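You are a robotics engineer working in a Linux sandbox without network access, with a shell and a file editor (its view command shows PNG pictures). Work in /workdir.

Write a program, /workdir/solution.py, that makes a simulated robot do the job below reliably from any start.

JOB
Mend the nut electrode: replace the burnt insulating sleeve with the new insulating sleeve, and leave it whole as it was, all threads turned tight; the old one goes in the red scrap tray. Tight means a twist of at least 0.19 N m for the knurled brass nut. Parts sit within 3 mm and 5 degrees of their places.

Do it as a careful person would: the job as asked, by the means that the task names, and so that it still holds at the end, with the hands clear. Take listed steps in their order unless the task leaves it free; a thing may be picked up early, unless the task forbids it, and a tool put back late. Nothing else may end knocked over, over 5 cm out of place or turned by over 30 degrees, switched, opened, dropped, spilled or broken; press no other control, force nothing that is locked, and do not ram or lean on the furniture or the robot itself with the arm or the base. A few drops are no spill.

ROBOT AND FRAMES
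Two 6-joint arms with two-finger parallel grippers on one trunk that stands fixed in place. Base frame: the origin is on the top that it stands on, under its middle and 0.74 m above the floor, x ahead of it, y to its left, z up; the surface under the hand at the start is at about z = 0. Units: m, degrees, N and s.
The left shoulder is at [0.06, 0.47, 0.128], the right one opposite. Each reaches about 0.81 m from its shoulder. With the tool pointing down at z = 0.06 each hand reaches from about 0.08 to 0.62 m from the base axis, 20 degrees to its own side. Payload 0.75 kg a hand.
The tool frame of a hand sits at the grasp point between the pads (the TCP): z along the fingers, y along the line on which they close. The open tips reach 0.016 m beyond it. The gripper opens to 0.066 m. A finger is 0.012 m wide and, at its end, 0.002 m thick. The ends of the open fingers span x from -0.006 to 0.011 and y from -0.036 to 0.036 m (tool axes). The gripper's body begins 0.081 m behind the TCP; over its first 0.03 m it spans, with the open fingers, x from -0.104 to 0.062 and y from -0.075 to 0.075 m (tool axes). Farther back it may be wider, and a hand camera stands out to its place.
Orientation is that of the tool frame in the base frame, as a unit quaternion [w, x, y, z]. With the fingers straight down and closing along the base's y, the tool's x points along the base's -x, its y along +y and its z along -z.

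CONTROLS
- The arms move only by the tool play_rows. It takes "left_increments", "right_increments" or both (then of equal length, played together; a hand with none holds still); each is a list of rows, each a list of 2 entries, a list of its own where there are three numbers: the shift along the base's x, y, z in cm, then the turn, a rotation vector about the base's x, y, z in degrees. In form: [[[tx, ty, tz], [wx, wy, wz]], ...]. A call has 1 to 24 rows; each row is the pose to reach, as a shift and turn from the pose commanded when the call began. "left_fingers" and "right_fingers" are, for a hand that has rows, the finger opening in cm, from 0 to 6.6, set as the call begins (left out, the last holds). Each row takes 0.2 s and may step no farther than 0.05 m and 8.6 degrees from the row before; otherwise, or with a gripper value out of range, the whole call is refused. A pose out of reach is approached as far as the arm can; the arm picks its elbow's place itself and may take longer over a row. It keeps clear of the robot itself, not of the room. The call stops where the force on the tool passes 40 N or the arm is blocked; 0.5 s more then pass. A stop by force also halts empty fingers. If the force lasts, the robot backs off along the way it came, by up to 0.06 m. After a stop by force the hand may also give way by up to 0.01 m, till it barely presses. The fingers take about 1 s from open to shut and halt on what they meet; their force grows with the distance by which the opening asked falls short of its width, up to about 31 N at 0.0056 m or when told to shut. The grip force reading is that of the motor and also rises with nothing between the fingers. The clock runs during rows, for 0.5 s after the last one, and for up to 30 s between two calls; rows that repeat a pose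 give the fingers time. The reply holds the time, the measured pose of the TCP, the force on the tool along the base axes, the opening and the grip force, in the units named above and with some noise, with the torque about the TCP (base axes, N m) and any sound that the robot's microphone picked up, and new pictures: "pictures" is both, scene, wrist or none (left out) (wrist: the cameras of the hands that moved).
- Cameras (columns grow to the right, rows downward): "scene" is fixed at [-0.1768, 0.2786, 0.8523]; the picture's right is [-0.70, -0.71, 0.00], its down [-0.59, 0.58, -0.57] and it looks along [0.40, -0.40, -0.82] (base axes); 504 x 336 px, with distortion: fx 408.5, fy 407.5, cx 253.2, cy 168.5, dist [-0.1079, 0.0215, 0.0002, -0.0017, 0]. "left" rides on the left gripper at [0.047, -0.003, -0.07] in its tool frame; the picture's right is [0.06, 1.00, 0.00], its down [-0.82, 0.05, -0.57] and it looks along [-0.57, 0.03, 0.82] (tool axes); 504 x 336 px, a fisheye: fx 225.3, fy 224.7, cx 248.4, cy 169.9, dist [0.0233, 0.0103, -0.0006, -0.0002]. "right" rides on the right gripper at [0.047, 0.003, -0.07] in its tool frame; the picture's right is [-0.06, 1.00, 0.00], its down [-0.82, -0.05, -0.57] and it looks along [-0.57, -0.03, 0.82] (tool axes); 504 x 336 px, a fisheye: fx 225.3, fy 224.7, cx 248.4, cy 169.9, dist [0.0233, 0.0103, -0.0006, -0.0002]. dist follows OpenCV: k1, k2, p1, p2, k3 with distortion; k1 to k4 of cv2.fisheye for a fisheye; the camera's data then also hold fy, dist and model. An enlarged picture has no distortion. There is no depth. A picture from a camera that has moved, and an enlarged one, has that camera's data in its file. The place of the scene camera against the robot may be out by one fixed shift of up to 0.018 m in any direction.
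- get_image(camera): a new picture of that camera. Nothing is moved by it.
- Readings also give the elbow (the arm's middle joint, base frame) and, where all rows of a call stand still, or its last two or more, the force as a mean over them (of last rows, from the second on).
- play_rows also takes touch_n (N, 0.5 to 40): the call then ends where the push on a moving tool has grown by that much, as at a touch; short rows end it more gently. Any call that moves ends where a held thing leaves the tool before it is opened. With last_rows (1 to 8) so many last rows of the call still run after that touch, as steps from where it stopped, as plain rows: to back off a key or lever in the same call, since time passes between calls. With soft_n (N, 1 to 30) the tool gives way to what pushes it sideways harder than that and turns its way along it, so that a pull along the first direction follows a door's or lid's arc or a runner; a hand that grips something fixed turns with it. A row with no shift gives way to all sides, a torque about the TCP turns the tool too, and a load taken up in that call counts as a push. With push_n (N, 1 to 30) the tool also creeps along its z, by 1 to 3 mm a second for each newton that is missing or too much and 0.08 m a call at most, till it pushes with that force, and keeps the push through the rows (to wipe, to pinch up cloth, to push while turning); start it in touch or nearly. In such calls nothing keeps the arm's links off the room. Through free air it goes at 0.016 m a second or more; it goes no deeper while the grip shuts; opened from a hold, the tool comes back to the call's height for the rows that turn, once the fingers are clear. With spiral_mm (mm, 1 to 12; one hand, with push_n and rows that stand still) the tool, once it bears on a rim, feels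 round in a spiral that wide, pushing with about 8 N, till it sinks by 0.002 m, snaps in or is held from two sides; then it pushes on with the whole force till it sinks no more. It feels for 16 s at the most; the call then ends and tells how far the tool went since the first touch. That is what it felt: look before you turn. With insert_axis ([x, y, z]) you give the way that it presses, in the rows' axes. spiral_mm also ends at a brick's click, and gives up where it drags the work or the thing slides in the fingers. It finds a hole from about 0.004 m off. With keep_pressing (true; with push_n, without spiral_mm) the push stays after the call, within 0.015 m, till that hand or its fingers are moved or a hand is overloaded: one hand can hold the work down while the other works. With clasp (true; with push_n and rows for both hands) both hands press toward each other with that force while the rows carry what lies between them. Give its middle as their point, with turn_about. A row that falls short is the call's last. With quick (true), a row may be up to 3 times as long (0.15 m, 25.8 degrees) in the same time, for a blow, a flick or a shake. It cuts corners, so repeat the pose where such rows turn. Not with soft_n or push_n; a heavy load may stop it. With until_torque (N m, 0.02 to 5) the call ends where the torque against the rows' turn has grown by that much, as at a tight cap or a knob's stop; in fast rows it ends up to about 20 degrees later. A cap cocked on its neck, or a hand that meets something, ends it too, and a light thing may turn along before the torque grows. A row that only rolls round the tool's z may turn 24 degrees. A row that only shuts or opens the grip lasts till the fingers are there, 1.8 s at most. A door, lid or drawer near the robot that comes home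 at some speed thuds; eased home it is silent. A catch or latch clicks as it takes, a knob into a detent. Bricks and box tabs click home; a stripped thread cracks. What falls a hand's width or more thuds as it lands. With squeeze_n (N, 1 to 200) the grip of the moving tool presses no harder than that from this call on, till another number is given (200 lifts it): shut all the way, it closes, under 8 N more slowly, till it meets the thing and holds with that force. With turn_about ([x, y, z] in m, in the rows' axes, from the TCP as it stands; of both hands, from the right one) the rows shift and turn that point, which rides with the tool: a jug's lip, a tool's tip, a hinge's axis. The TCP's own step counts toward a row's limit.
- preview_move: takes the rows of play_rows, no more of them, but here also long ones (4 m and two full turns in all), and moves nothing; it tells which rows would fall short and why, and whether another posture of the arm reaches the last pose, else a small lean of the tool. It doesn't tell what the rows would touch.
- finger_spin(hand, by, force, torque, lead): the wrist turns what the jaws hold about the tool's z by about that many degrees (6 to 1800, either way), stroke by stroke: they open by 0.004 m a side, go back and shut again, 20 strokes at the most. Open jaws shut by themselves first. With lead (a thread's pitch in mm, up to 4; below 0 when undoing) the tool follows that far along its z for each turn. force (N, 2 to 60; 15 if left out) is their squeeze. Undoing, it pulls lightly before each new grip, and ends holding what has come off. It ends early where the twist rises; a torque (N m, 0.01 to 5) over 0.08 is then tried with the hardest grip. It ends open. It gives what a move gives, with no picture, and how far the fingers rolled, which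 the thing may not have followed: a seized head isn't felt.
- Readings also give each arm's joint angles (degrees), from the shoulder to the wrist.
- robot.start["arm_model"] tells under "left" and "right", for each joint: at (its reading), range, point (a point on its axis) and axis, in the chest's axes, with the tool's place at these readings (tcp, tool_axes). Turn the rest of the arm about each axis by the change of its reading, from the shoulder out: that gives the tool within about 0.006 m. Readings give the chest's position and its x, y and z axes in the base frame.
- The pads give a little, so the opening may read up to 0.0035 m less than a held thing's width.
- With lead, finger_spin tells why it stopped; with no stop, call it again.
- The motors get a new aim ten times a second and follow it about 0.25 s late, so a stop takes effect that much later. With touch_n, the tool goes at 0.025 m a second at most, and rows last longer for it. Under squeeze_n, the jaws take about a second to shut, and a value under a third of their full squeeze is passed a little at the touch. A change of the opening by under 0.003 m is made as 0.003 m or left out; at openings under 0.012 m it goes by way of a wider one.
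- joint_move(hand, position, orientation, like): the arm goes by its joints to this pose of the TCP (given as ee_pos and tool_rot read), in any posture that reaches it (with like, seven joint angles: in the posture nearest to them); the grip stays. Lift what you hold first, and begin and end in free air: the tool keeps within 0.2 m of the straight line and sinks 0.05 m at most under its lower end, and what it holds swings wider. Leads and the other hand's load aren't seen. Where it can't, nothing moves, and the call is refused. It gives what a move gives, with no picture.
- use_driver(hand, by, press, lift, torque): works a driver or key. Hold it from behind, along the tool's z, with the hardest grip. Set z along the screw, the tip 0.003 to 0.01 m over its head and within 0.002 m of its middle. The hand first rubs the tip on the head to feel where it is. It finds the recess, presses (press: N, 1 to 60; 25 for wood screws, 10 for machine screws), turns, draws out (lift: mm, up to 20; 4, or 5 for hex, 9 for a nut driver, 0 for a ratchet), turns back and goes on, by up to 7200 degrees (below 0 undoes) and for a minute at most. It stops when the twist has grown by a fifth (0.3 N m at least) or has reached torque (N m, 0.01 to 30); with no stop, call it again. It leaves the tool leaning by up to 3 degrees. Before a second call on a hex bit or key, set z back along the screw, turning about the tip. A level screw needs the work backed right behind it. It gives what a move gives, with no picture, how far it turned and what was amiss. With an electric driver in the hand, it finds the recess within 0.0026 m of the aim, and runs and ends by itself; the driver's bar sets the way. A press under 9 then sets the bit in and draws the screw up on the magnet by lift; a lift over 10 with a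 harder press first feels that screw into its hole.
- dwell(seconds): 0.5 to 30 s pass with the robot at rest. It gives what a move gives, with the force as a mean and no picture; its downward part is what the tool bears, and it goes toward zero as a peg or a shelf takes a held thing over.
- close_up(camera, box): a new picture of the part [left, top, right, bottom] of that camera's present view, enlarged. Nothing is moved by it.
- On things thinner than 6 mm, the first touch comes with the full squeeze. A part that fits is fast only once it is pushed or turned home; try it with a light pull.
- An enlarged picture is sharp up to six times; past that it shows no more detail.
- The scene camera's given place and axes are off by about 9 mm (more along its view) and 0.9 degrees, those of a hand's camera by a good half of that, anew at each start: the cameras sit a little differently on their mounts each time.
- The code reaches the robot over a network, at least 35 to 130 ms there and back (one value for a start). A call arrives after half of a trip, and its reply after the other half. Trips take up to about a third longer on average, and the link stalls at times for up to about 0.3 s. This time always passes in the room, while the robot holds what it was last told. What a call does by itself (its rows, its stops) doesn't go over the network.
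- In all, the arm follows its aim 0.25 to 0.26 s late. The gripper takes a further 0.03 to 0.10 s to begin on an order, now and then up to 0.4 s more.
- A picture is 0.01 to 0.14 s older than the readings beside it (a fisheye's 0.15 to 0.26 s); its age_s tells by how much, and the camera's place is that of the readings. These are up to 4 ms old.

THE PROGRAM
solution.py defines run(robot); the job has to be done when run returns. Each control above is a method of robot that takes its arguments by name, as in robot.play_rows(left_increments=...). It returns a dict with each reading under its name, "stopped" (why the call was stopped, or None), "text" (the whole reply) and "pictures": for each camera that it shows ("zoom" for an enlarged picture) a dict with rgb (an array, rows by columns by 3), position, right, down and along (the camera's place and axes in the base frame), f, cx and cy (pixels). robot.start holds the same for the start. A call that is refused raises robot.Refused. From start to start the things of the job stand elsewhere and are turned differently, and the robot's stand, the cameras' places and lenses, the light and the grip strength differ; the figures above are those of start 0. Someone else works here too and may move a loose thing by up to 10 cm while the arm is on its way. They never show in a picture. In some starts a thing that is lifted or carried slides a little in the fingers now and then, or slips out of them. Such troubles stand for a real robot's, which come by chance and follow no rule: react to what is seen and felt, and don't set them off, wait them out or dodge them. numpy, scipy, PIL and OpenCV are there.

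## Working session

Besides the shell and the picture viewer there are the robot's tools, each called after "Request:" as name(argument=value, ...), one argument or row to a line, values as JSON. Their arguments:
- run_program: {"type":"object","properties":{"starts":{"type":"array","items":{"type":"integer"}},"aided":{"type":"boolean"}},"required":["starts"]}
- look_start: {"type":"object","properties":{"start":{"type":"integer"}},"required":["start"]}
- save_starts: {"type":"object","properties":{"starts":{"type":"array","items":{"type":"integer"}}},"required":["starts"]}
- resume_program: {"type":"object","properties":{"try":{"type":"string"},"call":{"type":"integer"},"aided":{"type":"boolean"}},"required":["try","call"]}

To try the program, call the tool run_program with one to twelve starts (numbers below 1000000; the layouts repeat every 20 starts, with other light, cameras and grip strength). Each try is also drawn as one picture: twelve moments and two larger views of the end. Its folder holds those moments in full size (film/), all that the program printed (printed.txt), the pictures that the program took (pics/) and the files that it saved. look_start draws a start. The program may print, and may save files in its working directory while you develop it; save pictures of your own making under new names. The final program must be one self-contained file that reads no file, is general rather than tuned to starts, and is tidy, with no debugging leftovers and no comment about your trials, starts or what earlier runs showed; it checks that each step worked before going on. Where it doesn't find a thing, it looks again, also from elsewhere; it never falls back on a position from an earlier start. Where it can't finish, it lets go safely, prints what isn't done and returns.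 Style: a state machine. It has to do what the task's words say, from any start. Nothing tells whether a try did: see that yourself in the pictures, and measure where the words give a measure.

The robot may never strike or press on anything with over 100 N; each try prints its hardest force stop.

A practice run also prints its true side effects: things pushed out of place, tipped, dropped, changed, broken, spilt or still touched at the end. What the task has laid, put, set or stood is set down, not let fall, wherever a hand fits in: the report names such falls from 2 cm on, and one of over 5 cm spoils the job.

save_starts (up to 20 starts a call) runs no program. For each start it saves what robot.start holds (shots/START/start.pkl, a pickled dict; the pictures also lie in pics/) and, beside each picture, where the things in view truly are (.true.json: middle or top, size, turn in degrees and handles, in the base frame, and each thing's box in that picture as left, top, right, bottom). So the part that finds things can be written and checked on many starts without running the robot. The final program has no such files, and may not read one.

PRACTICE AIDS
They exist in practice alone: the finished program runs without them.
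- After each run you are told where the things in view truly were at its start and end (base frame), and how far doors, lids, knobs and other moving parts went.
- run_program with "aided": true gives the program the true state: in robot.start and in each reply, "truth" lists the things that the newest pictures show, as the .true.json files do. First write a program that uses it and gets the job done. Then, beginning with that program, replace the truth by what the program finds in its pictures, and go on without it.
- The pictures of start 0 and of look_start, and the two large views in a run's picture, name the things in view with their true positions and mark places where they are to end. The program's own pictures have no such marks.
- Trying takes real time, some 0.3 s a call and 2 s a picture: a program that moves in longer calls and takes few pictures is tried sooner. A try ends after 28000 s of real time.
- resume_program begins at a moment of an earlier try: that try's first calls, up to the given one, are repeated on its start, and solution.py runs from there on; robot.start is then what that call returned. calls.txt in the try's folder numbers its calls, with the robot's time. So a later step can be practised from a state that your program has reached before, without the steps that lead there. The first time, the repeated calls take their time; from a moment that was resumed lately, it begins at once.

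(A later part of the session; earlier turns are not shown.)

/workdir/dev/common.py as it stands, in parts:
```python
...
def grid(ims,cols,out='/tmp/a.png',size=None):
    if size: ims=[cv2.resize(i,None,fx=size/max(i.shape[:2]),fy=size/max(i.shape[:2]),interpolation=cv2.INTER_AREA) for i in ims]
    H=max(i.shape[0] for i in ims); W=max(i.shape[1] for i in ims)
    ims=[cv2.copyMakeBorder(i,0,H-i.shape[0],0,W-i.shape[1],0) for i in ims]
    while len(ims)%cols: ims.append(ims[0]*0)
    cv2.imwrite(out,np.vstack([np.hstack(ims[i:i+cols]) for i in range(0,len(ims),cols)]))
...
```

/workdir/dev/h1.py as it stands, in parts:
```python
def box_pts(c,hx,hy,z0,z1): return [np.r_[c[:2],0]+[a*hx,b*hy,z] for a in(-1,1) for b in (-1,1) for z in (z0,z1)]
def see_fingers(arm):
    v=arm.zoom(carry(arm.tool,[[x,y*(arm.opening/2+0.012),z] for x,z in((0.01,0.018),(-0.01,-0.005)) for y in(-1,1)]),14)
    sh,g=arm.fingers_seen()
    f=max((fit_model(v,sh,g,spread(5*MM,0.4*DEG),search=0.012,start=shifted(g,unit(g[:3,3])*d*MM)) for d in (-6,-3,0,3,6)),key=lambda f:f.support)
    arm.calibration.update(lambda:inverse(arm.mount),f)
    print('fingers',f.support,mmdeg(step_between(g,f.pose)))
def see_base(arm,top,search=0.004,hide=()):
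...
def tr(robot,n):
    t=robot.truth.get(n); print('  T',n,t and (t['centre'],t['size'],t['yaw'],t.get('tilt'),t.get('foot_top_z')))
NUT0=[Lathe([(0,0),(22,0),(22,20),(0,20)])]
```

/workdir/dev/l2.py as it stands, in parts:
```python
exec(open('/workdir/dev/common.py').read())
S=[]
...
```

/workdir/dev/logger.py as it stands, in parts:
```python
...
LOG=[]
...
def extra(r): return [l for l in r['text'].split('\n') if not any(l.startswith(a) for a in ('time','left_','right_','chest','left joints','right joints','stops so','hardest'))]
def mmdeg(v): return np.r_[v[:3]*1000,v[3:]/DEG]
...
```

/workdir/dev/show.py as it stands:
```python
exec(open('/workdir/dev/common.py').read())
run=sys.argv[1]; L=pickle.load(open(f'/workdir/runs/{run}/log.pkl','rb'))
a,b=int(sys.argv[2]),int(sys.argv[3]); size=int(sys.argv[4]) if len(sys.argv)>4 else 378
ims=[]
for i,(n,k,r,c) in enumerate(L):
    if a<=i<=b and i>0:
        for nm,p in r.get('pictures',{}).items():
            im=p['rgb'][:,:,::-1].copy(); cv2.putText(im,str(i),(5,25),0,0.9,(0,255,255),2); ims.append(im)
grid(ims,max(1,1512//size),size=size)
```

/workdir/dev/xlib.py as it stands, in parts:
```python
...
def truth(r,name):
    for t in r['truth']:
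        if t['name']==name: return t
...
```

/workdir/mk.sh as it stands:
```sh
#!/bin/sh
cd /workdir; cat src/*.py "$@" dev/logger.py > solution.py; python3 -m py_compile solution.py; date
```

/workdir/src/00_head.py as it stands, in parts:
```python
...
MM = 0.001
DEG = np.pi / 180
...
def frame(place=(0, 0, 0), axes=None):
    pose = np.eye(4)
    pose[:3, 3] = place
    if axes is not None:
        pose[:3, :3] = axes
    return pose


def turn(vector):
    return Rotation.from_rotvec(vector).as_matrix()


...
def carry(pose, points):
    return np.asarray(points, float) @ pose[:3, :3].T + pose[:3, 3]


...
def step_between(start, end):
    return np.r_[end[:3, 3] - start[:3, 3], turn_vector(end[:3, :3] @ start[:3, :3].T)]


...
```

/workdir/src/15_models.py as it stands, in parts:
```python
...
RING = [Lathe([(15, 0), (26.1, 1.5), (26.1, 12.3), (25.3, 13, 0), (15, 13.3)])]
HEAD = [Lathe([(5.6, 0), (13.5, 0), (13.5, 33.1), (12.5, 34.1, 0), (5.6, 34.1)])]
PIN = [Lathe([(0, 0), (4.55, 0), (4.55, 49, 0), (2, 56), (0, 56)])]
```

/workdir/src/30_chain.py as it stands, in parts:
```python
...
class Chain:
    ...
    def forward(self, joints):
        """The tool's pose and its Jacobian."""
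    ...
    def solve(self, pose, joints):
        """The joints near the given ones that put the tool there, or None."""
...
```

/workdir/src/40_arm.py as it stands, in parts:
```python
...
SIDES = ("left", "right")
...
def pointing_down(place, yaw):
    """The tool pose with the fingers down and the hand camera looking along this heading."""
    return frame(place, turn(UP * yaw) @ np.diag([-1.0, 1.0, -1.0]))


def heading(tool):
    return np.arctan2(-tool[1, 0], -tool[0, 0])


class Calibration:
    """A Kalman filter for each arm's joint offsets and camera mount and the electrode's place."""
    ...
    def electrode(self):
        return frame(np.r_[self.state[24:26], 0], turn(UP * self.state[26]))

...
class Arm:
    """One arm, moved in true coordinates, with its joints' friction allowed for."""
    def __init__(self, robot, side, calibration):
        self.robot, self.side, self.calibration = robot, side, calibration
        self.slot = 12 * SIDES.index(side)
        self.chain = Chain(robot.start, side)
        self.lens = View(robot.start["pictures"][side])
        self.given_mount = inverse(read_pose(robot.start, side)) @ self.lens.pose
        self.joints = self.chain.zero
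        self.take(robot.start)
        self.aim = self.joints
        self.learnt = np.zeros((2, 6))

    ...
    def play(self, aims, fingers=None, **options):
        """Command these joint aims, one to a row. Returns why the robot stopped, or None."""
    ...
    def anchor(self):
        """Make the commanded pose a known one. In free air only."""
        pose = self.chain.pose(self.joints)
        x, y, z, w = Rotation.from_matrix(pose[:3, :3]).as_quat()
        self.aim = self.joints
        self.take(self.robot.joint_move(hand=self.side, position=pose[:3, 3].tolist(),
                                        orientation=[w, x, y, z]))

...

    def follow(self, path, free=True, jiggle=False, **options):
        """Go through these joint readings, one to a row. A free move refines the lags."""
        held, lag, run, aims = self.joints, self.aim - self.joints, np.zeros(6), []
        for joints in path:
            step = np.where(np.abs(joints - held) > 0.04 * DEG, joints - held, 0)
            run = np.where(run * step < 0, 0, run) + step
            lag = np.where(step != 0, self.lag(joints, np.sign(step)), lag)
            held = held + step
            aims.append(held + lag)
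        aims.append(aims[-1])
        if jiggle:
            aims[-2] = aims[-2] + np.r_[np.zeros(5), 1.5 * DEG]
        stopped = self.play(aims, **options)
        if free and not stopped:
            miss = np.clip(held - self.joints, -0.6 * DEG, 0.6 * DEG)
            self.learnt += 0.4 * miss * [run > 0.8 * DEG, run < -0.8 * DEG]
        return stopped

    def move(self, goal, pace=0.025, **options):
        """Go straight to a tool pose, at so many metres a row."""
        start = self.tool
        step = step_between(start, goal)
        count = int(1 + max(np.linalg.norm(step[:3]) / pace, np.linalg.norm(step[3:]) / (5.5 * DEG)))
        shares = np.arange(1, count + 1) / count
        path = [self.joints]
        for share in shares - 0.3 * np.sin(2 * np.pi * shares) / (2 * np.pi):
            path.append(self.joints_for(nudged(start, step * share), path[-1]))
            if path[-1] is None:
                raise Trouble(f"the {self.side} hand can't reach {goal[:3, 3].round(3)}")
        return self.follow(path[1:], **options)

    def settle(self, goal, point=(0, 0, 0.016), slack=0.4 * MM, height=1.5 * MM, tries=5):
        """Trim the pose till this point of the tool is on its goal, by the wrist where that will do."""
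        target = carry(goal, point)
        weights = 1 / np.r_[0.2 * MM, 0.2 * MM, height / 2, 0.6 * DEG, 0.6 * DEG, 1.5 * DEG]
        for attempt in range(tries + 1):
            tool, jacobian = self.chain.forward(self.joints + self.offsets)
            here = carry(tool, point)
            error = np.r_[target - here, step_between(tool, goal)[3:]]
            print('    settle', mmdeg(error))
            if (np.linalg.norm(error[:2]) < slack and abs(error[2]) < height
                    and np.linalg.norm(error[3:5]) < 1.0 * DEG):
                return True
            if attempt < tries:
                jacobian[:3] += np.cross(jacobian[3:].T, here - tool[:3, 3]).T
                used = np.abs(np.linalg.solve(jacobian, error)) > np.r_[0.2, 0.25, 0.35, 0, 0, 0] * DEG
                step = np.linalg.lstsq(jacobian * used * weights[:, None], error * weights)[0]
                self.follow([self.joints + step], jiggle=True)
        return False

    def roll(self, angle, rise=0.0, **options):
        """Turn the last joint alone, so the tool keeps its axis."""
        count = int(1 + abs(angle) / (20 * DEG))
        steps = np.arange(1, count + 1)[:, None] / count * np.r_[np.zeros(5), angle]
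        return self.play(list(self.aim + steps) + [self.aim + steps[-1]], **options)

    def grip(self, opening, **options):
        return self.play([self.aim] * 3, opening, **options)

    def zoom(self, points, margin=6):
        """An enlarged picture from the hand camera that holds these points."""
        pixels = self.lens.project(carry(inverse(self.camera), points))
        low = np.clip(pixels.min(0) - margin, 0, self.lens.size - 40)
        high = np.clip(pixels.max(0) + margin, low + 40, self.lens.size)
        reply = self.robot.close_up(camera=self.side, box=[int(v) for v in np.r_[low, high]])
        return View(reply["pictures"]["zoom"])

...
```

```bash
cd /workdir; python3 - <<'EOF'
s=open('src/40_arm.py').read()
a=s.index('    def follow(self'); b=s.index('    def move(self')
s=s[:a]+'''    def follow(self, path, free=True, **options):
        """Go through these joint readings, one to a row. A free move refines the lags."""
        held, lag, run, aims = self.joints, self.aim - self.joints, np.zeros(6), []
        for joints in path:
            step = np.where(np.abs(joints - held) > 0.04 * DEG, joints - held, 0)
            run = np.where(run * step < 0, 0, run) + step
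            lag = np.where(step != 0, self.lag(joints, np.sign(step)), lag)
            held = held + step
            aims.append(held + lag)
        stopped = self.play(aims + aims[-1:], **options)
        if free and not stopped:
            miss = np.clip(held - self.joints, -0.5 * DEG, 0.5 * DEG)
            self.learnt += 0.25 * miss * [run > 0.8 * DEG, run < -0.8 * DEG]
        return stopped

'''+s[b:]
a=s.index('    def settle(self'); b=s.index('    def roll(self')
s=s[:a]+'''    def settle(self, goal, point=(0, 0, 0.016), slack=0.6 * MM, height=2 * MM, tries=4):
        """Trim the pose till this point of the tool is on its goal, by the wrist where that will do."""
        target = carry(goal, point)
        weights = 1 / np.r_[0.2 * MM, 0.2 * MM, height / 2, 0.6 * DEG, 0.6 * DEG, 1.5 * DEG]
        for attempt in range(tries + 1):
            tool, jacobian = self.chain.forward(self.joints + self.offsets)
            here = carry(tool, point)
            error = np.r_[target - here, step_between(tool, goal)[3:]]
            print('    settle', mmdeg(error))
            if (np.linalg.norm(error[:2]) < slack and abs(error[2]) < height
                    and np.linalg.norm(error[3:5]) < 1.0 * DEG):
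                return True
            if attempt < tries:
                jacobian[:3] += np.cross(jacobian[3:].T, here - tool[:3, 3]).T
                used = np.abs(np.linalg.solve(jacobian, error)) > np.r_[0.2, 0.25, 0.35, 0, 0, 1] * DEG
                step = np.linalg.lstsq(jacobian * used * weights[:, None], error * weights)[0]
                way = np.sign(step) * (np.abs(step) > 0.06 * DEG)
                spare = (self.joints + self.lag(self.joints, way) - self.aim) * way
                aim = self.aim + (np.abs(step) + np.maximum(spare, 0) * [1, 1, 1, 0.5, 0.5, 1]) * way
                self.play([aim, aim])
        return False

'''+s[b:]
open('src/40_arm.py','w').write(s)
EOF
cat >> dev/h1.py <<'EOF'
def st(L,t): print(t,'open',L.opening,L.reply[L.side+'_finger_force'],'tool',(L.tool[:3,3]-L.calibration.electrode[:3,3])*1000,'lag',(L.aim-L.joints)/DEG,'tq',L.reply[L.side+'_torque'][2],L.reply[L.side+'_wrist_force'],extra(L.reply))
def held_pic(L,r=0.026,z0=-0.03,z1=0.045): return L.zoom(carry(L.tool,box_pts([0,0],r,r,z0,z1)))
EOF
cat > dev/e7.py <<'EOF'
def experiment(robot):
    cal=Calibration(); L,R=[Arm(robot,s,cal) for s in SIDES]; robot.arms={'left':L,'right':R}
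    cal.state[24:26]=robot.truth['copper head']['centre'][:2]
    for a in (L,R): a.anchor()
    R.move(pointing_down([0.28,-0.2,0.25],45*DEG))
    TOP=[(RING,0.080),(HEAD,0.070),(PIN,0.068)]
    E=lambda z,yaw=-67,d=(0,0):pointing_down(cal.electrode[:3,3]+[d[0],d[1],z],yaw*DEG)
    def G(z,yaw=-67,d=(0,0)): return E(z,yaw,d)@frame([-0.0035,0,0])
    def note(**k): robot.note=k
    def Z(d,r,z0,z1): L.zoom(box_pts(cal.electrode[:3,3]+[d[0],d[1],0],r,r,z0,z1))
    def park(name,P,z,r,h,up=0.17):
        note(held=name); held_pic(L); tr(robot,name)
        L.move(G(up,d=P)); L.move(G(z+0.012,d=P)); held_pic(L); L.settle(G(z+0.012,d=P)); L.move(G(z-0.003,d=P),pace=0.003,free=False); st(L,'down')
        L.grip(0.066); note(parked=name,at=P); L.move(G(z+0.02,d=P)); Z(P,r,0,h); L.move(G(z+0.05,d=P)); Z(P,r,0,h); tr(robot,name); L.move(G(up,d=P)); L.move(G(0.15))
    L.move(E(0.19,0),fingers=0.04); see_fingers(L)
    see_base(L,TOP,0.015)
    L.move(E(0.17,-90),fingers=0.066); see_base(L,TOP,0.008)
    L.move(E(0.15,-30)); see_base(L,TOP)
    L.move(G(0.125)); see_base(L,TOP); L.settle(G(0.125))
    L.move(G(0.0995),pace=0.005); L.settle(G(0.0995))
    L.grip(0.0); L.grip(0.0); st(L,'ring')
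    L.move(G(0.16),pace=0.006,free=False)
    park('white spatter ring',(-0.11,-0.02),0.0195,0.027,0.013)
    TOP=[(NUT0,0.060),(HEAD,0.070),(PIN,0.068)]
    L.move(E(0.11,-67),pace=0.01)
    L.roll(-160*DEG-L.joints[5]); note(state='nut'); see_base(L,TOP)
    y=heading(L.tool)/DEG; z=0.083
    L.move(E(z,y),pace=0.005)
    for k in range(9):
        L.settle(E(z,y)); L.grip(0.0); L.roll(20*DEG); L.roll(300*DEG); st(L,'rolled'); z+=0.0017
        z0=L.tool[2,3]; y2=heading(L.tool)/DEG; aim=L.aim
        L.move(E(z0+0.006,y2),free=False); st(L,'pull')
        if L.tool[2,3]-z0>0.004: break
        L.play([aim]); L.grip(0.056); Z((0,0),0.024,0.05,0.11); tr(robot,'knurled brass nut')
        L.roll(-320*DEG)
    note(held='nut'); held_pic(L); tr(robot,'knurled brass nut')
    L.move(E(0.16,y2),pace=0.004,free=False); st(L,'lifted'); tr(robot,'copper head'); L.roll(-L.joints[5])
    park('knurled brass nut',(-0.14,0.08),0.023,0.023,0.02)
    TOP=[(HEAD,0.070),(PIN,0.068)]
    note(state='head'); see_base(L,TOP); L.move(G(0.125)); see_base(L,TOP); Z((0,0),0.022,0.04,0.125)
    L.move(G(0.104),pace=0.005); L.settle(G(0.104)); Z((0,0),0.022,0.04,0.125); tr(robot,'copper head')
    L.grip(0.0); L.grip(0.0); st(L,'head')
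    L.move(G(0.17),pace=0.004,free=False)
    park('copper head',(-0.05,0.18),0.034,0.018,0.034)
    TOP=[(PIN,0.068)]
    note(state='pin'); see_base(L,TOP); L.move(G(0.135)); see_base(L,TOP); Z((0,0),0.02,0.05,0.125)
    L.move(G(0.118),pace=0.005,fingers=0.03); L.settle(G(0.118)); Z((0,0),0.02,0.05,0.125); tr(robot,'black guide pin'); tr(robot,'burnt insulating sleeve')
    L.grip(0.0); L.grip(0.0); st(L,'pin')
    L.move(G(0.17),pace=0.004,free=False); note(held='pin'); held_pic(L,0.012,-0.01,0.055); tr(robot,'black guide pin'); tr(robot,'burnt insulating sleeve')
    H=(0.02,0.14)
    L.move(G(0.17,d=H)); L.move(G(0.10,d=H)); note(held='pin',look='holder'); Z(H,0.024,0,0.022); held_pic(L,0.012,-0.01,0.055)
    L.move(G(0.08,d=H)); Z(H,0.024,0,0.022); L.settle(G(0.08,d=H),point=(0.0035,0,0.05))
    for z in (0.072,0.066,0.06,0.054,0.048):
        L.move(G(z,d=H),pace=0.003,free=False); st(L,f'in {z}')
    Z(H,0.024,0,0.06); L.grip(0.04); L.move(G(0.08,d=H)); note(parked='pin'); Z(H,0.024,0,0.06); tr(robot,'black guide pin')
    L.move(G(0.15,d=H),fingers=0.066); L.move(G(0.15)); note(state='old'); see_base(L,[]); L.move(G(0.11)); see_base(L,[]); Z((0,0),0.02,0.05,0.09); tr(robot,'burnt insulating sleeve')
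    print('calls',len(LOG)-1,L.learnt/DEG)
EOF
./mk.sh dev/h1.py dev/e7.py
```

```text
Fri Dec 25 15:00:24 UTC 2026
```

Request:
run_program(
  starts=[0],
  aided=true,
)

```text
start 0: the program ran to its end; ended at 227 s after 163 calls; force stops 0; side effects: none; picture: runs/010_start0/film.png
truly, at the start (base frame, m): new insulating sleeve middle [0.189, 0.099, 0.019], turned -161.0 degrees; black guide pin middle [0.25, 0.02, 0.096], turned -90.0 degrees; copper head middle [0.25, 0.02, 0.087], turned -90.0 degrees; white spatter ring middle [0.25, 0.02, 0.087], turned -90.0 degrees; knurled brass nut middle [0.25, 0.02, 0.07], turned -90.0 degrees; scrap top [0.162, -0.273, 0.004], turned -72.0 degrees; leaflet middle [0.476, 0.051, 0.133], turned -93.0 degrees; pin holder middle [0.27, 0.16, 0.011], turned -90.0 degrees; red scrap tray middle [0.162, -0.273, 0.015], turned -72.0 degrees
truly, at the end (base frame, m): new insulating sleeve middle [0.189, 0.099, 0.019], turned -161.0 degrees; black guide pin middle [0.266, 0.164, 0.032], turned -102.0 degrees; copper head middle [0.197, 0.199, 0.017], turned -79.0 degrees; white spatter ring middle [0.141, 0.0, 0.007], turned -90.0 degrees; knurled brass nut middle [0.111, 0.093, 0.01], turned -89.0 degrees; burnt insulating sleeve middle [0.25, 0.02, 0.069], turned -86.0 degrees; scrap top [0.162, -0.273, 0.004], turned -72.0 degrees; pin holder middle [0.267, 0.163, 0.011], turned -90.0 degrees; leaflet middle [0.476, 0.051, 0.133], turned -93.0 degrees; red scrap tray middle [0.162, -0.273, 0.015], turned -72.0 degrees
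3]
    settle [-0.54 -0.02 -0.84  0.19 -0.09  0.3 ]
  T copper head ([0.25, 0.02, 0.087], [0.033, 0.033, 0.034], -90.0, 0, [0.07, 0.104])
head open 0.0261 30.9 tool [  1.42  -1.65 102.11] lag [ 0.25 -0.62 -0.12 -0.01 -0.37  0.09] tq 0.03 [-0.9, 3.9, 0.7] []
  T copper head ([0.251, 0.02, 0.154], [0.033, 0.033, 0.034], -89.0, 0, [0.137, 0.171])
    settle [ 0.29  0.59  2.88 -0.25 -0.17  0.2 ]
    settle [ 0.22 -1.44  3.54 -0.69 -0.12  0.41]
    settle [-0.46 -0.62  0.01  0.03  0.07  0.55]
    settle [-0.57 -0.05 -0.55  0.42 -0.11  0.11]
down open 0.0258 31.6 tool [-47.88 176.57  36.57] lag [ 0.33  0.7   0.23 -0.29 -0.73  0.43] tq 0.08 [-1.0, 4.1, 18.7] []
  T copper head ([0.197, 0.199, 0.017], [0.033, 0.033, 0.034], -79.0, 0, [0.0, 0.034])
base 0.79 [ 0.14  0.02  0.08 -0.09 -0.    0.04]
base 0.79 [-0.23  0.03  0.15 -0.1  -0.01  0.04]
    settle [-0.92 -0.98  1.53 -0.08  0.11 -0.03]
    settle [ 0.4   0.2   0.56 -0.21 -0.27 -0.09]
  T black guide pin ([0.25, 0.02, 0.096], [0.018, 0.018, 0.056], -91.0, 0, [0.068, 0.124])
  T burnt insulating sleeve ([0.25, 0.02, 0.069], [0.018, 0.018, 0.038], -86.0, 0, [0.05, 0.088])
pin open 0.0073 31.0 tool [  1.24  -3.88 117.65] lag [ 0.21 -0.84 -0.57  0.05 -0.21  0.13] tq -0.05 [-2.0, 5.7, -0.1] []
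  T black guide pin ([0.25, 0.02, 0.149], [0.018, 0.018, 0.056], -91.0, 0, [0.121, 0.177])
  T burnt insulating sleeve ([0.25, 0.02, 0.069], [0.018, 0.018, 0.038], -86.0, 0, [0.05, 0.088])
    settle [ 0.29  0.13 -0.52 -0.01 -0.13 -0.07]
in 0.072 open 0.0075 30.9 tool [ 21.21 137.22  72.51] lag [ 0.19 -0.29  0.13 -0.02 -0.28  0.14] tq -0.03 [0.9, 0.6, 2.9] []
in 0.066 open 0.0075 31.4 tool [ 21.88 136.36  69.82] lag [ 0.18  0.    0.44  0.04 -0.59 -0.49] tq 0.05 [0.5, 0.1, 11.0] []
in 0.06 open 0.0075 31.3 tool [ 22.81 135.14  60.14] lag [ 0.16 -0.63  0.56  0.28 -0.16 -0.45] tq 0.0 [0.5, -1.2, 0.9] []
in 0.054 open 0.0075 31.0 tool [ 22.29 135.58  55.05] lag [ 0.14 -0.5   0.57  0.26 -0.42 -0.4 ] tq 0.02 [0.7, -0.9, 3.3] []
in 0.048 open 0.0075 30.7 tool [ 22.6  135.87  52.62] lag [-0.15  0.04  0.57 -0.06 -0.65  0.15] tq 0.03 [0.2, -1.4, 12.9] []
  T black guide pin ([0.266, 0.164, 0.032], [0.018, 0.018, 0.056], -102.0, 0, [0.004, 0.06])
base 0.79 [-0.05  0.1   0.13 -0.05 -0.08 -0.02]
base 0.8 [ 0.09 -0.48 -0.07  0.    0.03  0.02]
  T burnt insulating sleeve ([0.25, 0.02, 0.069], [0.018, 0.018, 0.038], -86.0, 0, [0.05, 0.088])
calls 163 [[-0.09 -0.01  0.19  0.    0.05 -0.05]
 [-0.01 -0.14 -0.14  0.01 -0.09 -0.08]]
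real time 219
```

```bash
cd /workdir; grep -v settle runs/010_start0/printed.txt | cut -c1-170 | head -70; grep -c settle runs/010_start0/printed.txt
```

```text
fingers 1.0 [ 1.56 -0.94 -2.53 -0.23 -0.26  0.57]
base 1.0 [ 3.4  10.1   8.47 -2.84  2.19  0.16]
base 0.96 [ 0.88  0.49  0.64 -0.11  0.44  0.43]
base 0.98 [-0.42  0.06 -0.07 -0.04  0.14  0.04]
base 0.94 [ 0.07 -0.28 -0.14 -0.02  0.07  0.05]
ring open 0.0507 31.1 tool [  2.02  -3.44 100.69] lag [ 0.27 -0.5   0.03 -0.01 -0.09  0.39] tq -0.04 [1.3, 0.7, 3.9] []
  T white spatter ring ([0.249, 0.02, 0.145], [0.052, 0.052, 0.013], -90.0, 0, [0.138, 0.151])
down open 0.0507 30.7 tool [-108.64  -22.55   20.46] lag [-0.31  0.08 -0.29  0.13 -0.21 -0.36] tq 0.07 [0.0, -1.0, 11.3] []
  T white spatter ring ([0.141, 0.0, 0.007], [0.052, 0.052, 0.013], -90.0, 0, [0.0, 0.013])
base 0.98 [ 0.52 -0.35 -0.55 -0.11 -0.04 -0.06]
rolled open 0.0418 30.6 tool [-0.19 -0.39 81.94] lag [ 0.22 -0.45 -0.33  0.04  0.    0.35] tq -0.11 [0.7, 3.1, 3.1] []
pull open 0.0418 30.4 tool [-0.09 -0.39 81.84] lag [ 0.22 -2.01 -2.05 -0.22  1.32  0.35] tq -0.09 [2.4, -1.1, -16.1] []
  T knurled brass nut ([0.25, 0.02, 0.072], [0.044, 0.044, 0.02], -133.0, 0, [0.062, 0.082])
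rolled open 0.0429 30.1 tool [-0.17 -0.77 86.07] lag [ 0.08 -0.71 -0.54 -0.1  -0.37  0.49] tq -0.11 [-1.6, 5.3, -0.2] []
pull open 0.0428 29.2 tool [-0.18 -0.61 86.92] lag [-0.3  -2.44 -1.11  0.02  0.18 -0.19] tq -0.04 [-1.8, 3.9, -14.8] []
  T knurled brass nut ([0.25, 0.02, 0.073], [0.044, 0.044, 0.02], -169.0, 0, [0.063, 0.083])
rolled open 0.0435 30.8 tool [-0.34  0.15 87.16] lag [ 0.08 -1.52 -0.37  0.1   0.    0.38] tq -0.12 [2.4, -5.1, -0.1] []
pull open 0.0437 31.2 tool [-0.05  0.81 88.59] lag [-0.27 -1.85 -2.    0.13  0.9  -0.32] tq 0.09 [-0.4, -0.1, -11.6] []
  T knurled brass nut ([0.25, 0.02, 0.074], [0.044, 0.044, 0.02], 150.0, 0, [0.064, 0.084])
rolled open 0.0421 30.3 tool [-0.28  0.32 87.36] lag [ 0.12 -0.65 -0.3  -0.04 -0.13  0.48] tq -0.12 [0.1, 1.3, 0.8] []
pull open 0.0421 30.1 tool [-0.17  0.31 87.28] lag [-0.32 -2.23 -1.66  0.17  0.62 -0.47] tq 0.05 [0.8, -4.6, -13.0] []
  T knurled brass nut ([0.25, 0.02, 0.076], [0.044, 0.044, 0.02], 107.0, 0, [0.066, 0.086])
rolled open 0.043 30.2 tool [-0.68 -0.13 91.94] lag [-0.01 -1.83 -0.59  0.07 -0.23  0.3 ] tq -0.02 [0.6, 0.0, -0.7] []
pull open 0.043 30.5 tool [-0.73 -0.51 97.32] lag [-0.33 -0.57 -1.19 -0.03  0.08 -0.09] tq 0.03 [-3.4, 6.6, -1.8] []
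  T knurled brass nut ([0.249, 0.02, 0.082], [0.044, 0.044, 0.02], 67.0, 0, [0.072, 0.092])
lifted open 0.043 30.4 tool [  1.33   0.23 157.12] lag [-0.2  -2.04 -1.31  0.1   0.19  0.36] tq 0.01 [-0.3, 1.2, -3.3] []
  T copper head ([0.25, 0.02, 0.087], [0.033, 0.033, 0.034], -90.0, 0, [0.07, 0.104])
  T knurled brass nut ([0.252, 0.018, 0.145], [0.044, 0.044, 0.02], -92.0, 0, [0.135, 0.156])
down open 0.043 29.4 tool [-138.7    77.21   25.45] lag [ 0.14  0.52 -0.09 -0.07 -0.66  0.51] tq -0.1 [-2.2, 4.0, 16.4] []
  T knurled brass nut ([0.111, 0.093, 0.01], [0.044, 0.044, 0.02], -89.0, 0, [0.0, 0.02])
base 0.82 [ 0.08 -0.38  0.11 -0.01  0.04  0.04]
base 0.78 [ 0.16 -0.    0.02 -0.36  0.25  0.23]
  T copper head ([0.25, 0.02, 0.087], [0.033, 0.033, 0.034], -90.0, 0, [0.07, 0.104])
head open 0.0261 30.9 tool [  1.42  -1.65 102.11] lag [ 0.25 -0.62 -0.12 -0.01 -0.37  0.09] tq 0.03 [-0.9, 3.9, 0.7] []
  T copper head ([0.251, 0.02, 0.154], [0.033, 0.033, 0.034], -89.0, 0, [0.137, 0.171])
down open 0.0258 31.6 tool [-47.88 176.57  36.57] lag [ 0.33  0.7   0.23 -0.29 -0.73  0.43] tq 0.08 [-1.0, 4.1, 18.7] []
  T copper head ([0.197, 0.199, 0.017], [0.033, 0.033, 0.034], -79.0, 0, [0.0, 0.034])
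base 0.79 [ 0.14  0.02  0.08 -0.09 -0.    0.04]
base 0.79 [-0.23  0.03  0.15 -0.1  -0.01  0.04]
  T black guide pin ([0.25, 0.02, 0.096], [0.018, 0.018, 0.056], -91.0, 0, [0.068, 0.124])
  T burnt insulating sleeve ([0.25, 0.02, 0.069], [0.018, 0.018, 0.038], -86.0, 0, [0.05, 0.088])
pin open 0.0073 31.0 tool [  1.24  -3.88 117.65] lag [ 0.21 -0.84 -0.57  0.05 -0.21  0.13] tq -0.05 [-2.0, 5.7, -0.1] []
  T black guide pin ([0.25, 0.02, 0.149], [0.018, 0.018, 0.056], -91.0, 0, [0.121, 0.177])
  T burnt insulating sleeve ([0.25, 0.02, 0.069], [0.018, 0.018, 0.038], -86.0, 0, [0.05, 0.088])
in 0.072 open 0.0075 30.9 tool [ 21.21 137.22  72.51] lag [ 0.19 -0.29  0.13 -0.02 -0.28  0.14] tq -0.03 [0.9, 0.6, 2.9] []
in 0.066 open 0.0075 31.4 tool [ 21.88 136.36  69.82] lag [ 0.18  0.    0.44  0.04 -0.59 -0.49] tq 0.05 [0.5, 0.1, 11.0] []
in 0.06 open 0.0075 31.3 tool [ 22.81 135.14  60.14] lag [ 0.16 -0.63  0.56  0.28 -0.16 -0.45] tq 0.0 [0.5, -1.2, 0.9] []
in 0.054 open 0.0075 31.0 tool [ 22.29 135.58  55.05] lag [ 0.14 -0.5   0.57  0.26 -0.42 -0.4 ] tq 0.02 [0.7, -0.9, 3.3] []
in 0.048 open 0.0075 30.7 tool [ 22.6  135.87  52.62] lag [-0.15  0.04  0.57 -0.06 -0.65  0.15] tq 0.03 [0.2, -1.4, 12.9] []
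  T black guide pin ([0.266, 0.164, 0.032], [0.018, 0.018, 0.056], -102.0, 0, [0.004, 0.06])
base 0.79 [-0.05  0.1   0.13 -0.05 -0.08 -0.02]
base 0.8 [ 0.09 -0.48 -0.07  0.    0.03  0.02]
  T burnt insulating sleeve ([0.25, 0.02, 0.069], [0.018, 0.018, 0.038], -86.0, 0, [0.05, 0.088])
calls 163 [[-0.09 -0.01  0.19  0.    0.05 -0.05]
 [-0.01 -0.14 -0.14  0.01 -0.09 -0.08]]
real time 219
41
```

```bash
cd /workdir; python3 dev/show.py 010_start0 20 170 302; python3 - <<'EOF'
import pickle
L=pickle.load(open('/workdir/runs/010_start0/log.pkl','rb'))
print([(i,c['note']) for i,(n,k,r,c) in enumerate(L) if n=='close_up'])
EOF
```

```text
[(5, {}), (6, {}), (8, {}), (10, {}), (12, {}), (18, {'held': 'white spatter ring'}), (21, {'held': 'white spatter ring'}), (28, {'parked': 'white spatter ring', 'at': (-0.11, -0.02)}), (30, {'parked': 'white spatter ring', 'at': (-0.11, -0.02)}), (35, {'state': 'nut'}), (45, {'state': 'nut'}), (57, {'state': 'nut'}), (69, {'state': 'nut'}), (81, {'state': 'nut'}), (89, {'held': 'nut'}), (92, {'held': 'knurled brass nut'}), (95, {'held': 'knurled brass nut'}), (103, {'parked': 'knurled brass nut', 'at': (-0.14, 0.08)}), (105, {'parked': 'knurled brass nut', 'at': (-0.14, 0.08)}), (108, {'state': 'head'}), (110, {'state': 'head'}), (111, {'state': 'head'}), (113, {'state': 'head'}), (117, {'held': 'copper head'}), (120, {'held': 'copper head'}), (127, {'parked': 'copper head', 'at': (-0.05, 0.18)}), (129, {'parked': 'copper head', 'at': (-0.05, 0.18)}), (132, {'state': 'pin'}), (134, {'state': 'pin'}), (135, {'state': 'pin'}), (138, {'state': 'pin'}), (142, {'held': 'pin'}), (145, {'held': 'pin', 'look': 'holder'}), (146, {'held': 'pin', 'look': 'holder'}), (148, {'held': 'pin', 'look': 'holder'}), (154, {'held': 'pin', 'look': 'holder'}), (157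, {'parked': 'pin'}), (160, {'state': 'old'}), (162, {'state': 'old'}), (163, {'state': 'old'})]
```

View /tmp/a.png

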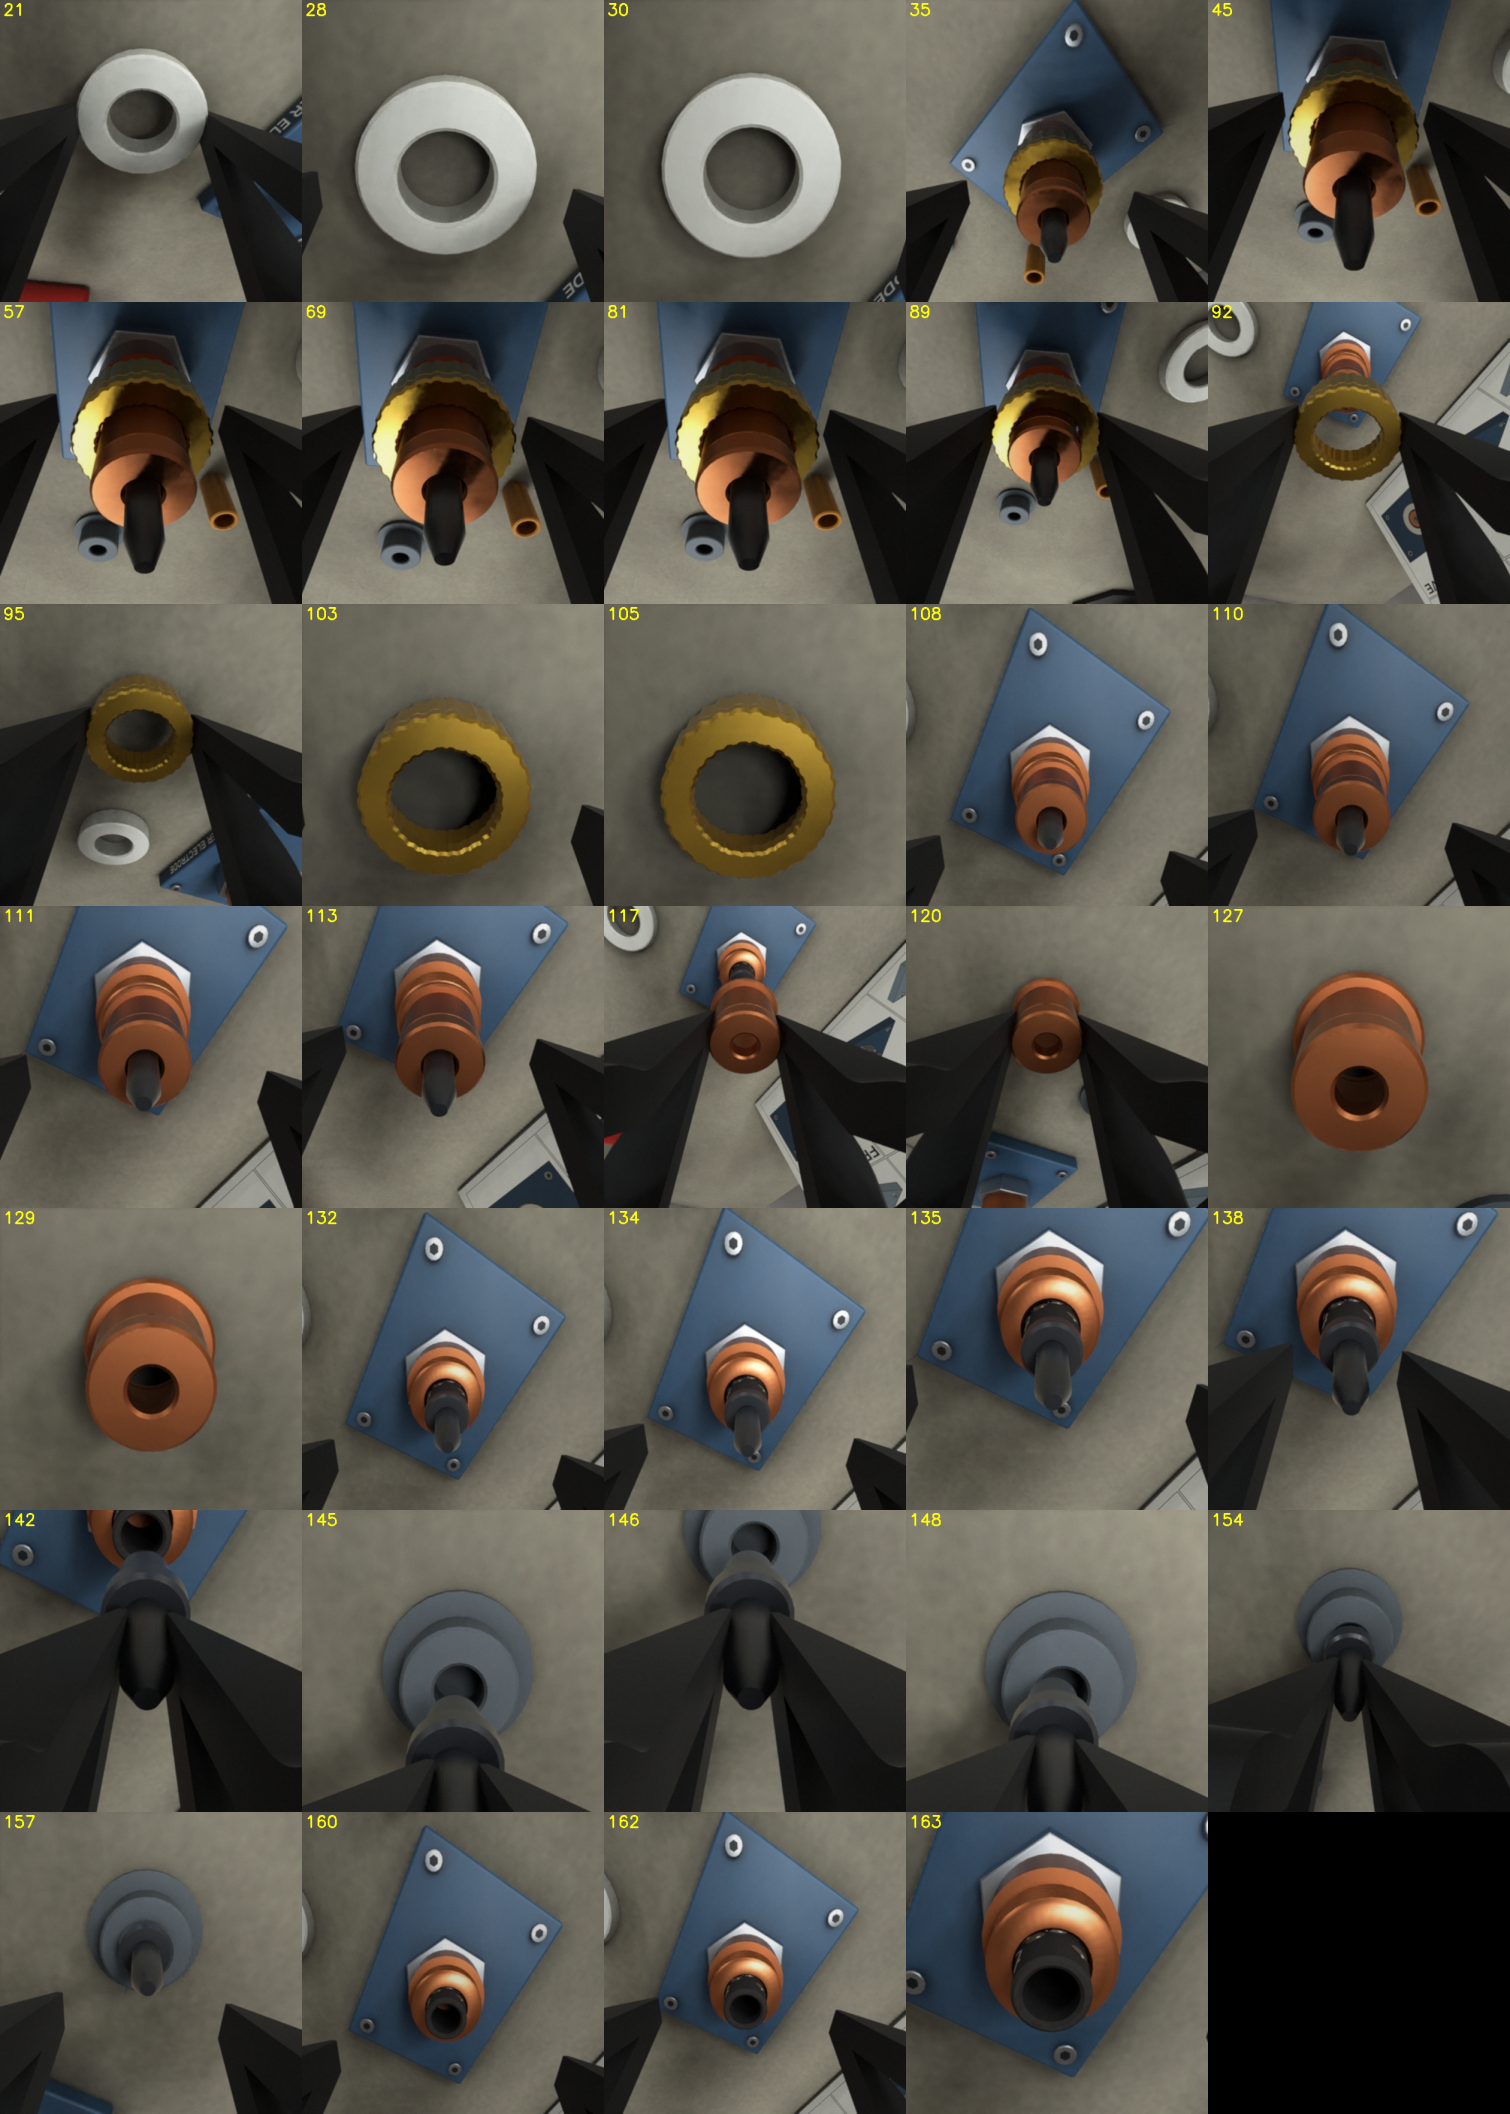

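```bash
cd /workdir; cat > dev/pick.py <<'EOF'
exec(open('/workdir/dev/common.py').read())
run=sys.argv[1]; L=pickle.load(open(f'/workdir/runs/{run}/log.pkl','rb')); size=int(sys.argv[2]); gam=float(sys.argv[3])
ims=[]
for i in map(int,sys.argv[4:]):
    for nm,p in L[i][2].get('pictures',{}).items():
        im=((p['rgb'][:,:,::-1]/255.)**gam*255).astype(np.uint8).copy(); cv2.putText(im,str(i),(5,25),0,0.9,(0,255,255),2); ims.append(im)
grid(ims,min(len(ims),max(1,1512//size)),size=size)
EOF
python3 dev/pick.py 010_start0 504 0.55 142 148 157 138 163 111
```

```text
(no output)
```

View /tmp/a.png

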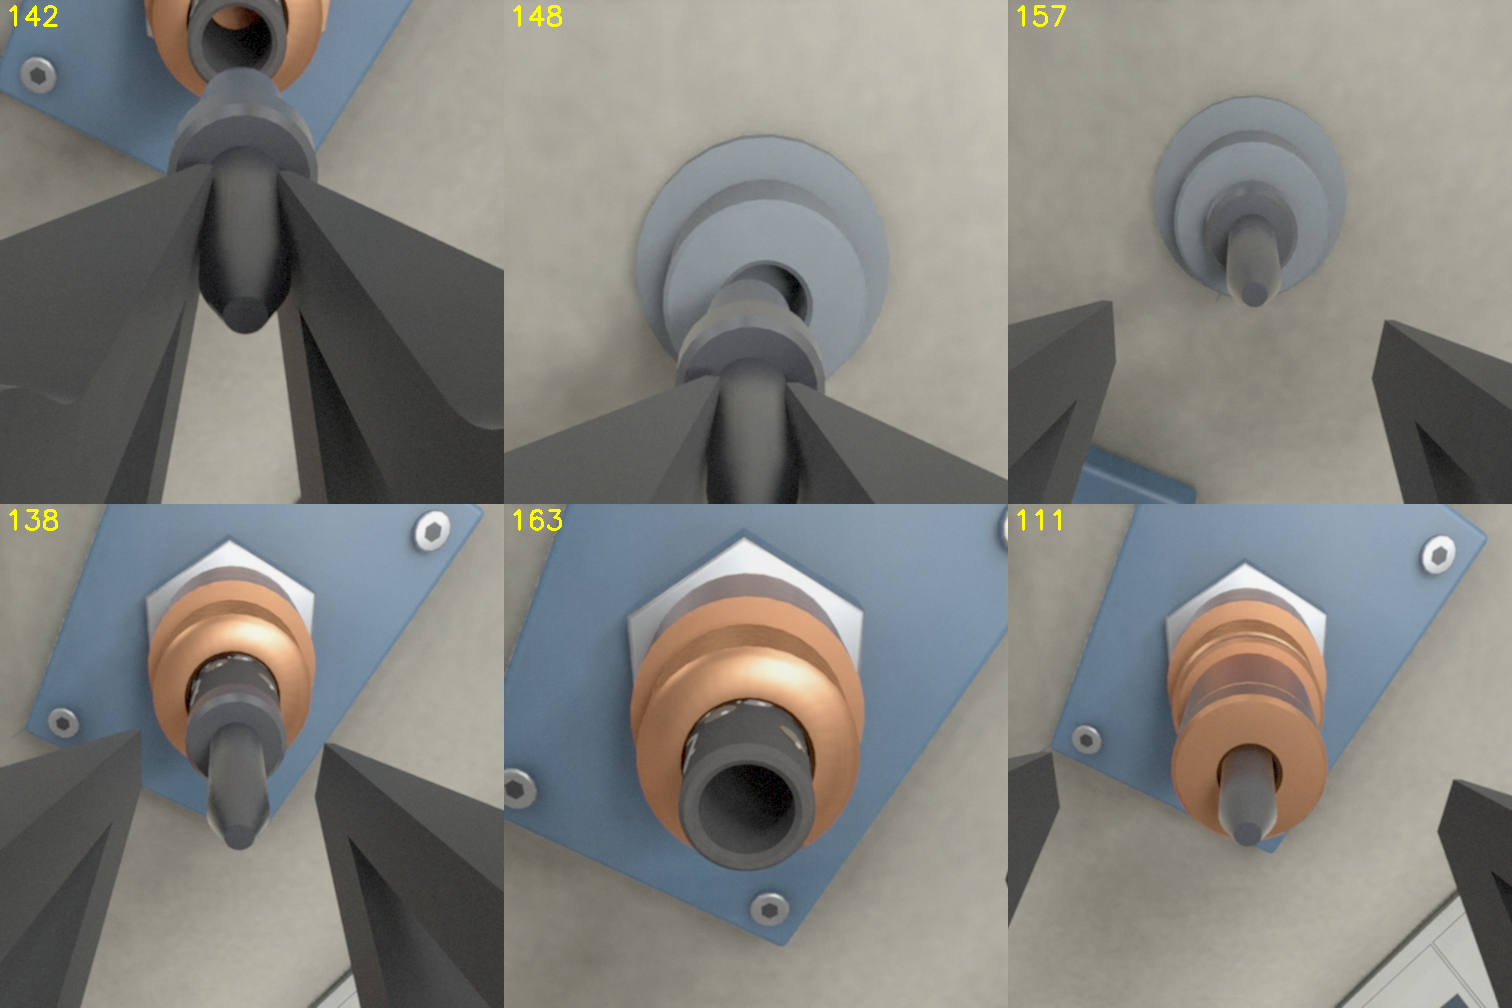

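```bash
cd /workdir; cat > dev/e8.py <<'EOF'
def experiment(robot):
    cal=Calibration(); L,R=[Arm(robot,s,cal) for s in SIDES]; robot.arms={'left':L,'right':R}
    cal.state[24:26]=robot.truth['copper head']['centre'][:2]
    for a in (L,R): a.anchor()
    TOP=[(RING,0.080),(HEAD,0.070),(PIN,0.068)]
    E=lambda z,yaw=-67,d=(0,0):pointing_down(cal.electrode[:3,3]+[d[0],d[1],z],yaw*DEG)
    def G(z,yaw=-67,d=(0,0)): return E(z,yaw,d)@frame([-0.0035,0,0])
    def note(**k): robot.note=k
    def Z(d,r,z0,z1,A=L): A.zoom(box_pts(cal.electrode[:3,3]+[d[0],d[1],0],r,r,z0,z1))
    def level(p,pitch=90): return pointing_down(p,74*DEG)@frame(axes=turn([0,-pitch*DEG,0]))
    AWAY=pointing_down([0.2,-0.17,0.27],70*DEG)
    def inspect(name,dz,r):
        L.move(G(0.2,d=(0,0.16))); L.move(pointing_down([0.25,0.19,0.30],-60*DEG)); note(held=name); held_pic(L,r+0.004,dz-r-0.01,dz+r+0.01); c=carry(L.tool,[0.0035,0,dz])
        for z in (0.045,-0.04):
            R.move(level([0.22,0.09,c[2]+z])); note(side=name); R.zoom(box_pts(c,r+0.004,r+0.004,c[2]-r-0.006,c[2]+r+0.006)); tr(robot,name)
        R.move(level([0.19,-0.02,0.28])); R.move(AWAY)
    def park(name,P,z,r,h,up=0.17):
        L.move(G(up,d=P)); L.move(G(z+0.012,d=P)); L.settle(G(z+0.012,d=P)); L.move(G(z-0.001,d=P),pace=0.003,free=False); st(L,'down')
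        L.grip(0.066); L.move(G(up,d=P)); L.move(G(0.15))
    L.move(pointing_down([0.25,0.25,0.25],-45*DEG))
    R.move(E(0.19,0),fingers=0.04); see_fingers(R); see_base(R,TOP,0.015)
    R.move(E(0.17,100),fingers=0.066); see_base(R,TOP,0.008); R.move(E(0.15,40)); see_base(R,TOP); R.move(AWAY)
    L.move(E(0.19,0),fingers=0.04); see_fingers(L)
    see_base(L,TOP,0.015)
    L.move(E(0.17,-90),fingers=0.066); see_base(L,TOP,0.008)
    L.move(G(0.125)); see_base(L,TOP); L.settle(G(0.125))
    L.move(G(0.0995),pace=0.005); L.settle(G(0.0995))
    L.grip(0.0); L.grip(0.0); st(L,'ring')
    L.move(G(0.16),pace=0.006,free=False); inspect('white spatter ring',0.013,0.026)
    park('white spatter ring',(-0.11,-0.02),0.0195,0.027,0.013)
    TOP=[(NUT0,0.060),(HEAD,0.070),(PIN,0.068)]
    L.move(E(0.11,-67),pace=0.01)
    L.roll(-160*DEG-L.joints[5]); note(state='nut'); see_base(L,TOP)
    y=heading(L.tool)/DEG; z=0.083
    L.move(E(z,y),pace=0.005)
    for k in range(9):
        L.settle(E(z,y)); L.grip(0.0); L.roll(20*DEG); L.roll(300*DEG); st(L,'rolled'); z+=0.00133
        z0=L.tool[2,3]; y2=heading(L.tool)/DEG; aim=L.aim
        if k>=3:
            L.move(E(z0+0.006,y2),free=False); st(L,'pull')
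            if L.tool[2,3]-z0>0.004: break
            L.play([aim])
        L.grip(0.056); L.roll(-320*DEG)
    L.move(E(0.16,y2),pace=0.004,free=False); st(L,'lifted'); L.roll(-L.joints[5]); inspect('knurled brass nut',0.013,0.022)
    park('knurled brass nut',(-0.14,0.08),0.024,0.023,0.02)
    TOP=[(HEAD,0.070),(PIN,0.068)]
    L.move(G(0.104),pace=0.008); L.settle(G(0.104))
    L.grip(0.0); L.grip(0.0); st(L,'head')
    L.move(G(0.17),pace=0.004,free=False); inspect('copper head',0.017,0.018)
    park('copper head',(-0.05,0.2),0.034,0.018,0.034)
    L.move(G(0.118),pace=0.008,fingers=0.03); L.settle(G(0.118))
    L.grip(0.0); L.grip(0.0); st(L,'pin')
    L.move(G(0.18),pace=0.004,free=False); inspect('black guide pin',0.022,0.024)
    L.move(pointing_down([0.22,0.3,0.25],-45*DEG))
    def sideview(d,r,z0,z1,z,back=0.09,pitch=45):
        c=cal.electrode[:3,3]+[d[0],d[1],0]; R.move(level(c+[-back*0.28,-back*0.96,z],pitch)); Z(d,r,z0,z1,R)
    R.move(E(0.16,67)); note(state='old'); see_base(R,[]); sideview((0,0),0.02,0.02,0.09,0.1,0.05,55); R.move(G(0.14,67),fingers=0.04)
    R.move(G(0.092,67),pace=0.008); R.settle(G(0.092,67)); R.grip(0.0); R.grip(0.0); st(R,'old')
    R.move(G(0.15,67),pace=0.004,free=False); st(R,'old up'); note(held='old'); held_pic(R,0.012,0,0.045); tr(robot,'burnt insulating sleeve')
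    T=np.array(robot.truth['red scrap tray']['centre'][:2])-[0.25,0.02]
    R.move(G(0.15,67,T)); note(look='tray'); R.zoom(box_pts(cal.electrode[:3,3]+np.r_[T,0],0.09,0.09,0,0.03)); print(R.joints/DEG)
    R.move(G(0.055,67,T)); R.move(G(0.044,67,T),pace=0.003,free=False); st(R,'tray'); R.grip(0.04); R.move(G(0.15,67,T)); R.zoom(box_pts(cal.electrode[:3,3]+np.r_[T,0],0.09,0.09,0,0.03))
    R.move(G(0.14,67),fingers=0.066); note(state='bare'); see_base(R,[]); R.move(G(0.10,67)); Z((0,0),0.02,0.04,0.07,R);R.move(G(0.10,67,(0.015,0.035))); Z((0,0),0.02,0.04,0.07,R)
    R.move(G(0.12,67,(-0.02,-0.05))); sideview((0,0),0.02,0.02,0.07,0.09,0.05,55)
    R.move(G(0.16,67)); note(look='holder'); sideview((0.02,0.14),0.024,0,0.022,0.12,0.0,20)
    R.move(G(0.16,67)); note(look='new'); sideview((-0.061,0.079),0.012,0,0.04,0.06,0.07,40)
    R.move(G(0.12,67,(-0.061,0.079))); Z((-0.061,0.079),0.012,0,0.04,R); R.move(G(0.06,67,(-0.061,0.079))); Z((-0.061,0.079),0.012,0,0.04,R)
    print('calls',len(LOG)-1,L.learnt/DEG,R.learnt/DEG)
EOF
./mk.sh dev/h1.py dev/e8.py
```

```text
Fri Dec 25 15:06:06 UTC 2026
```

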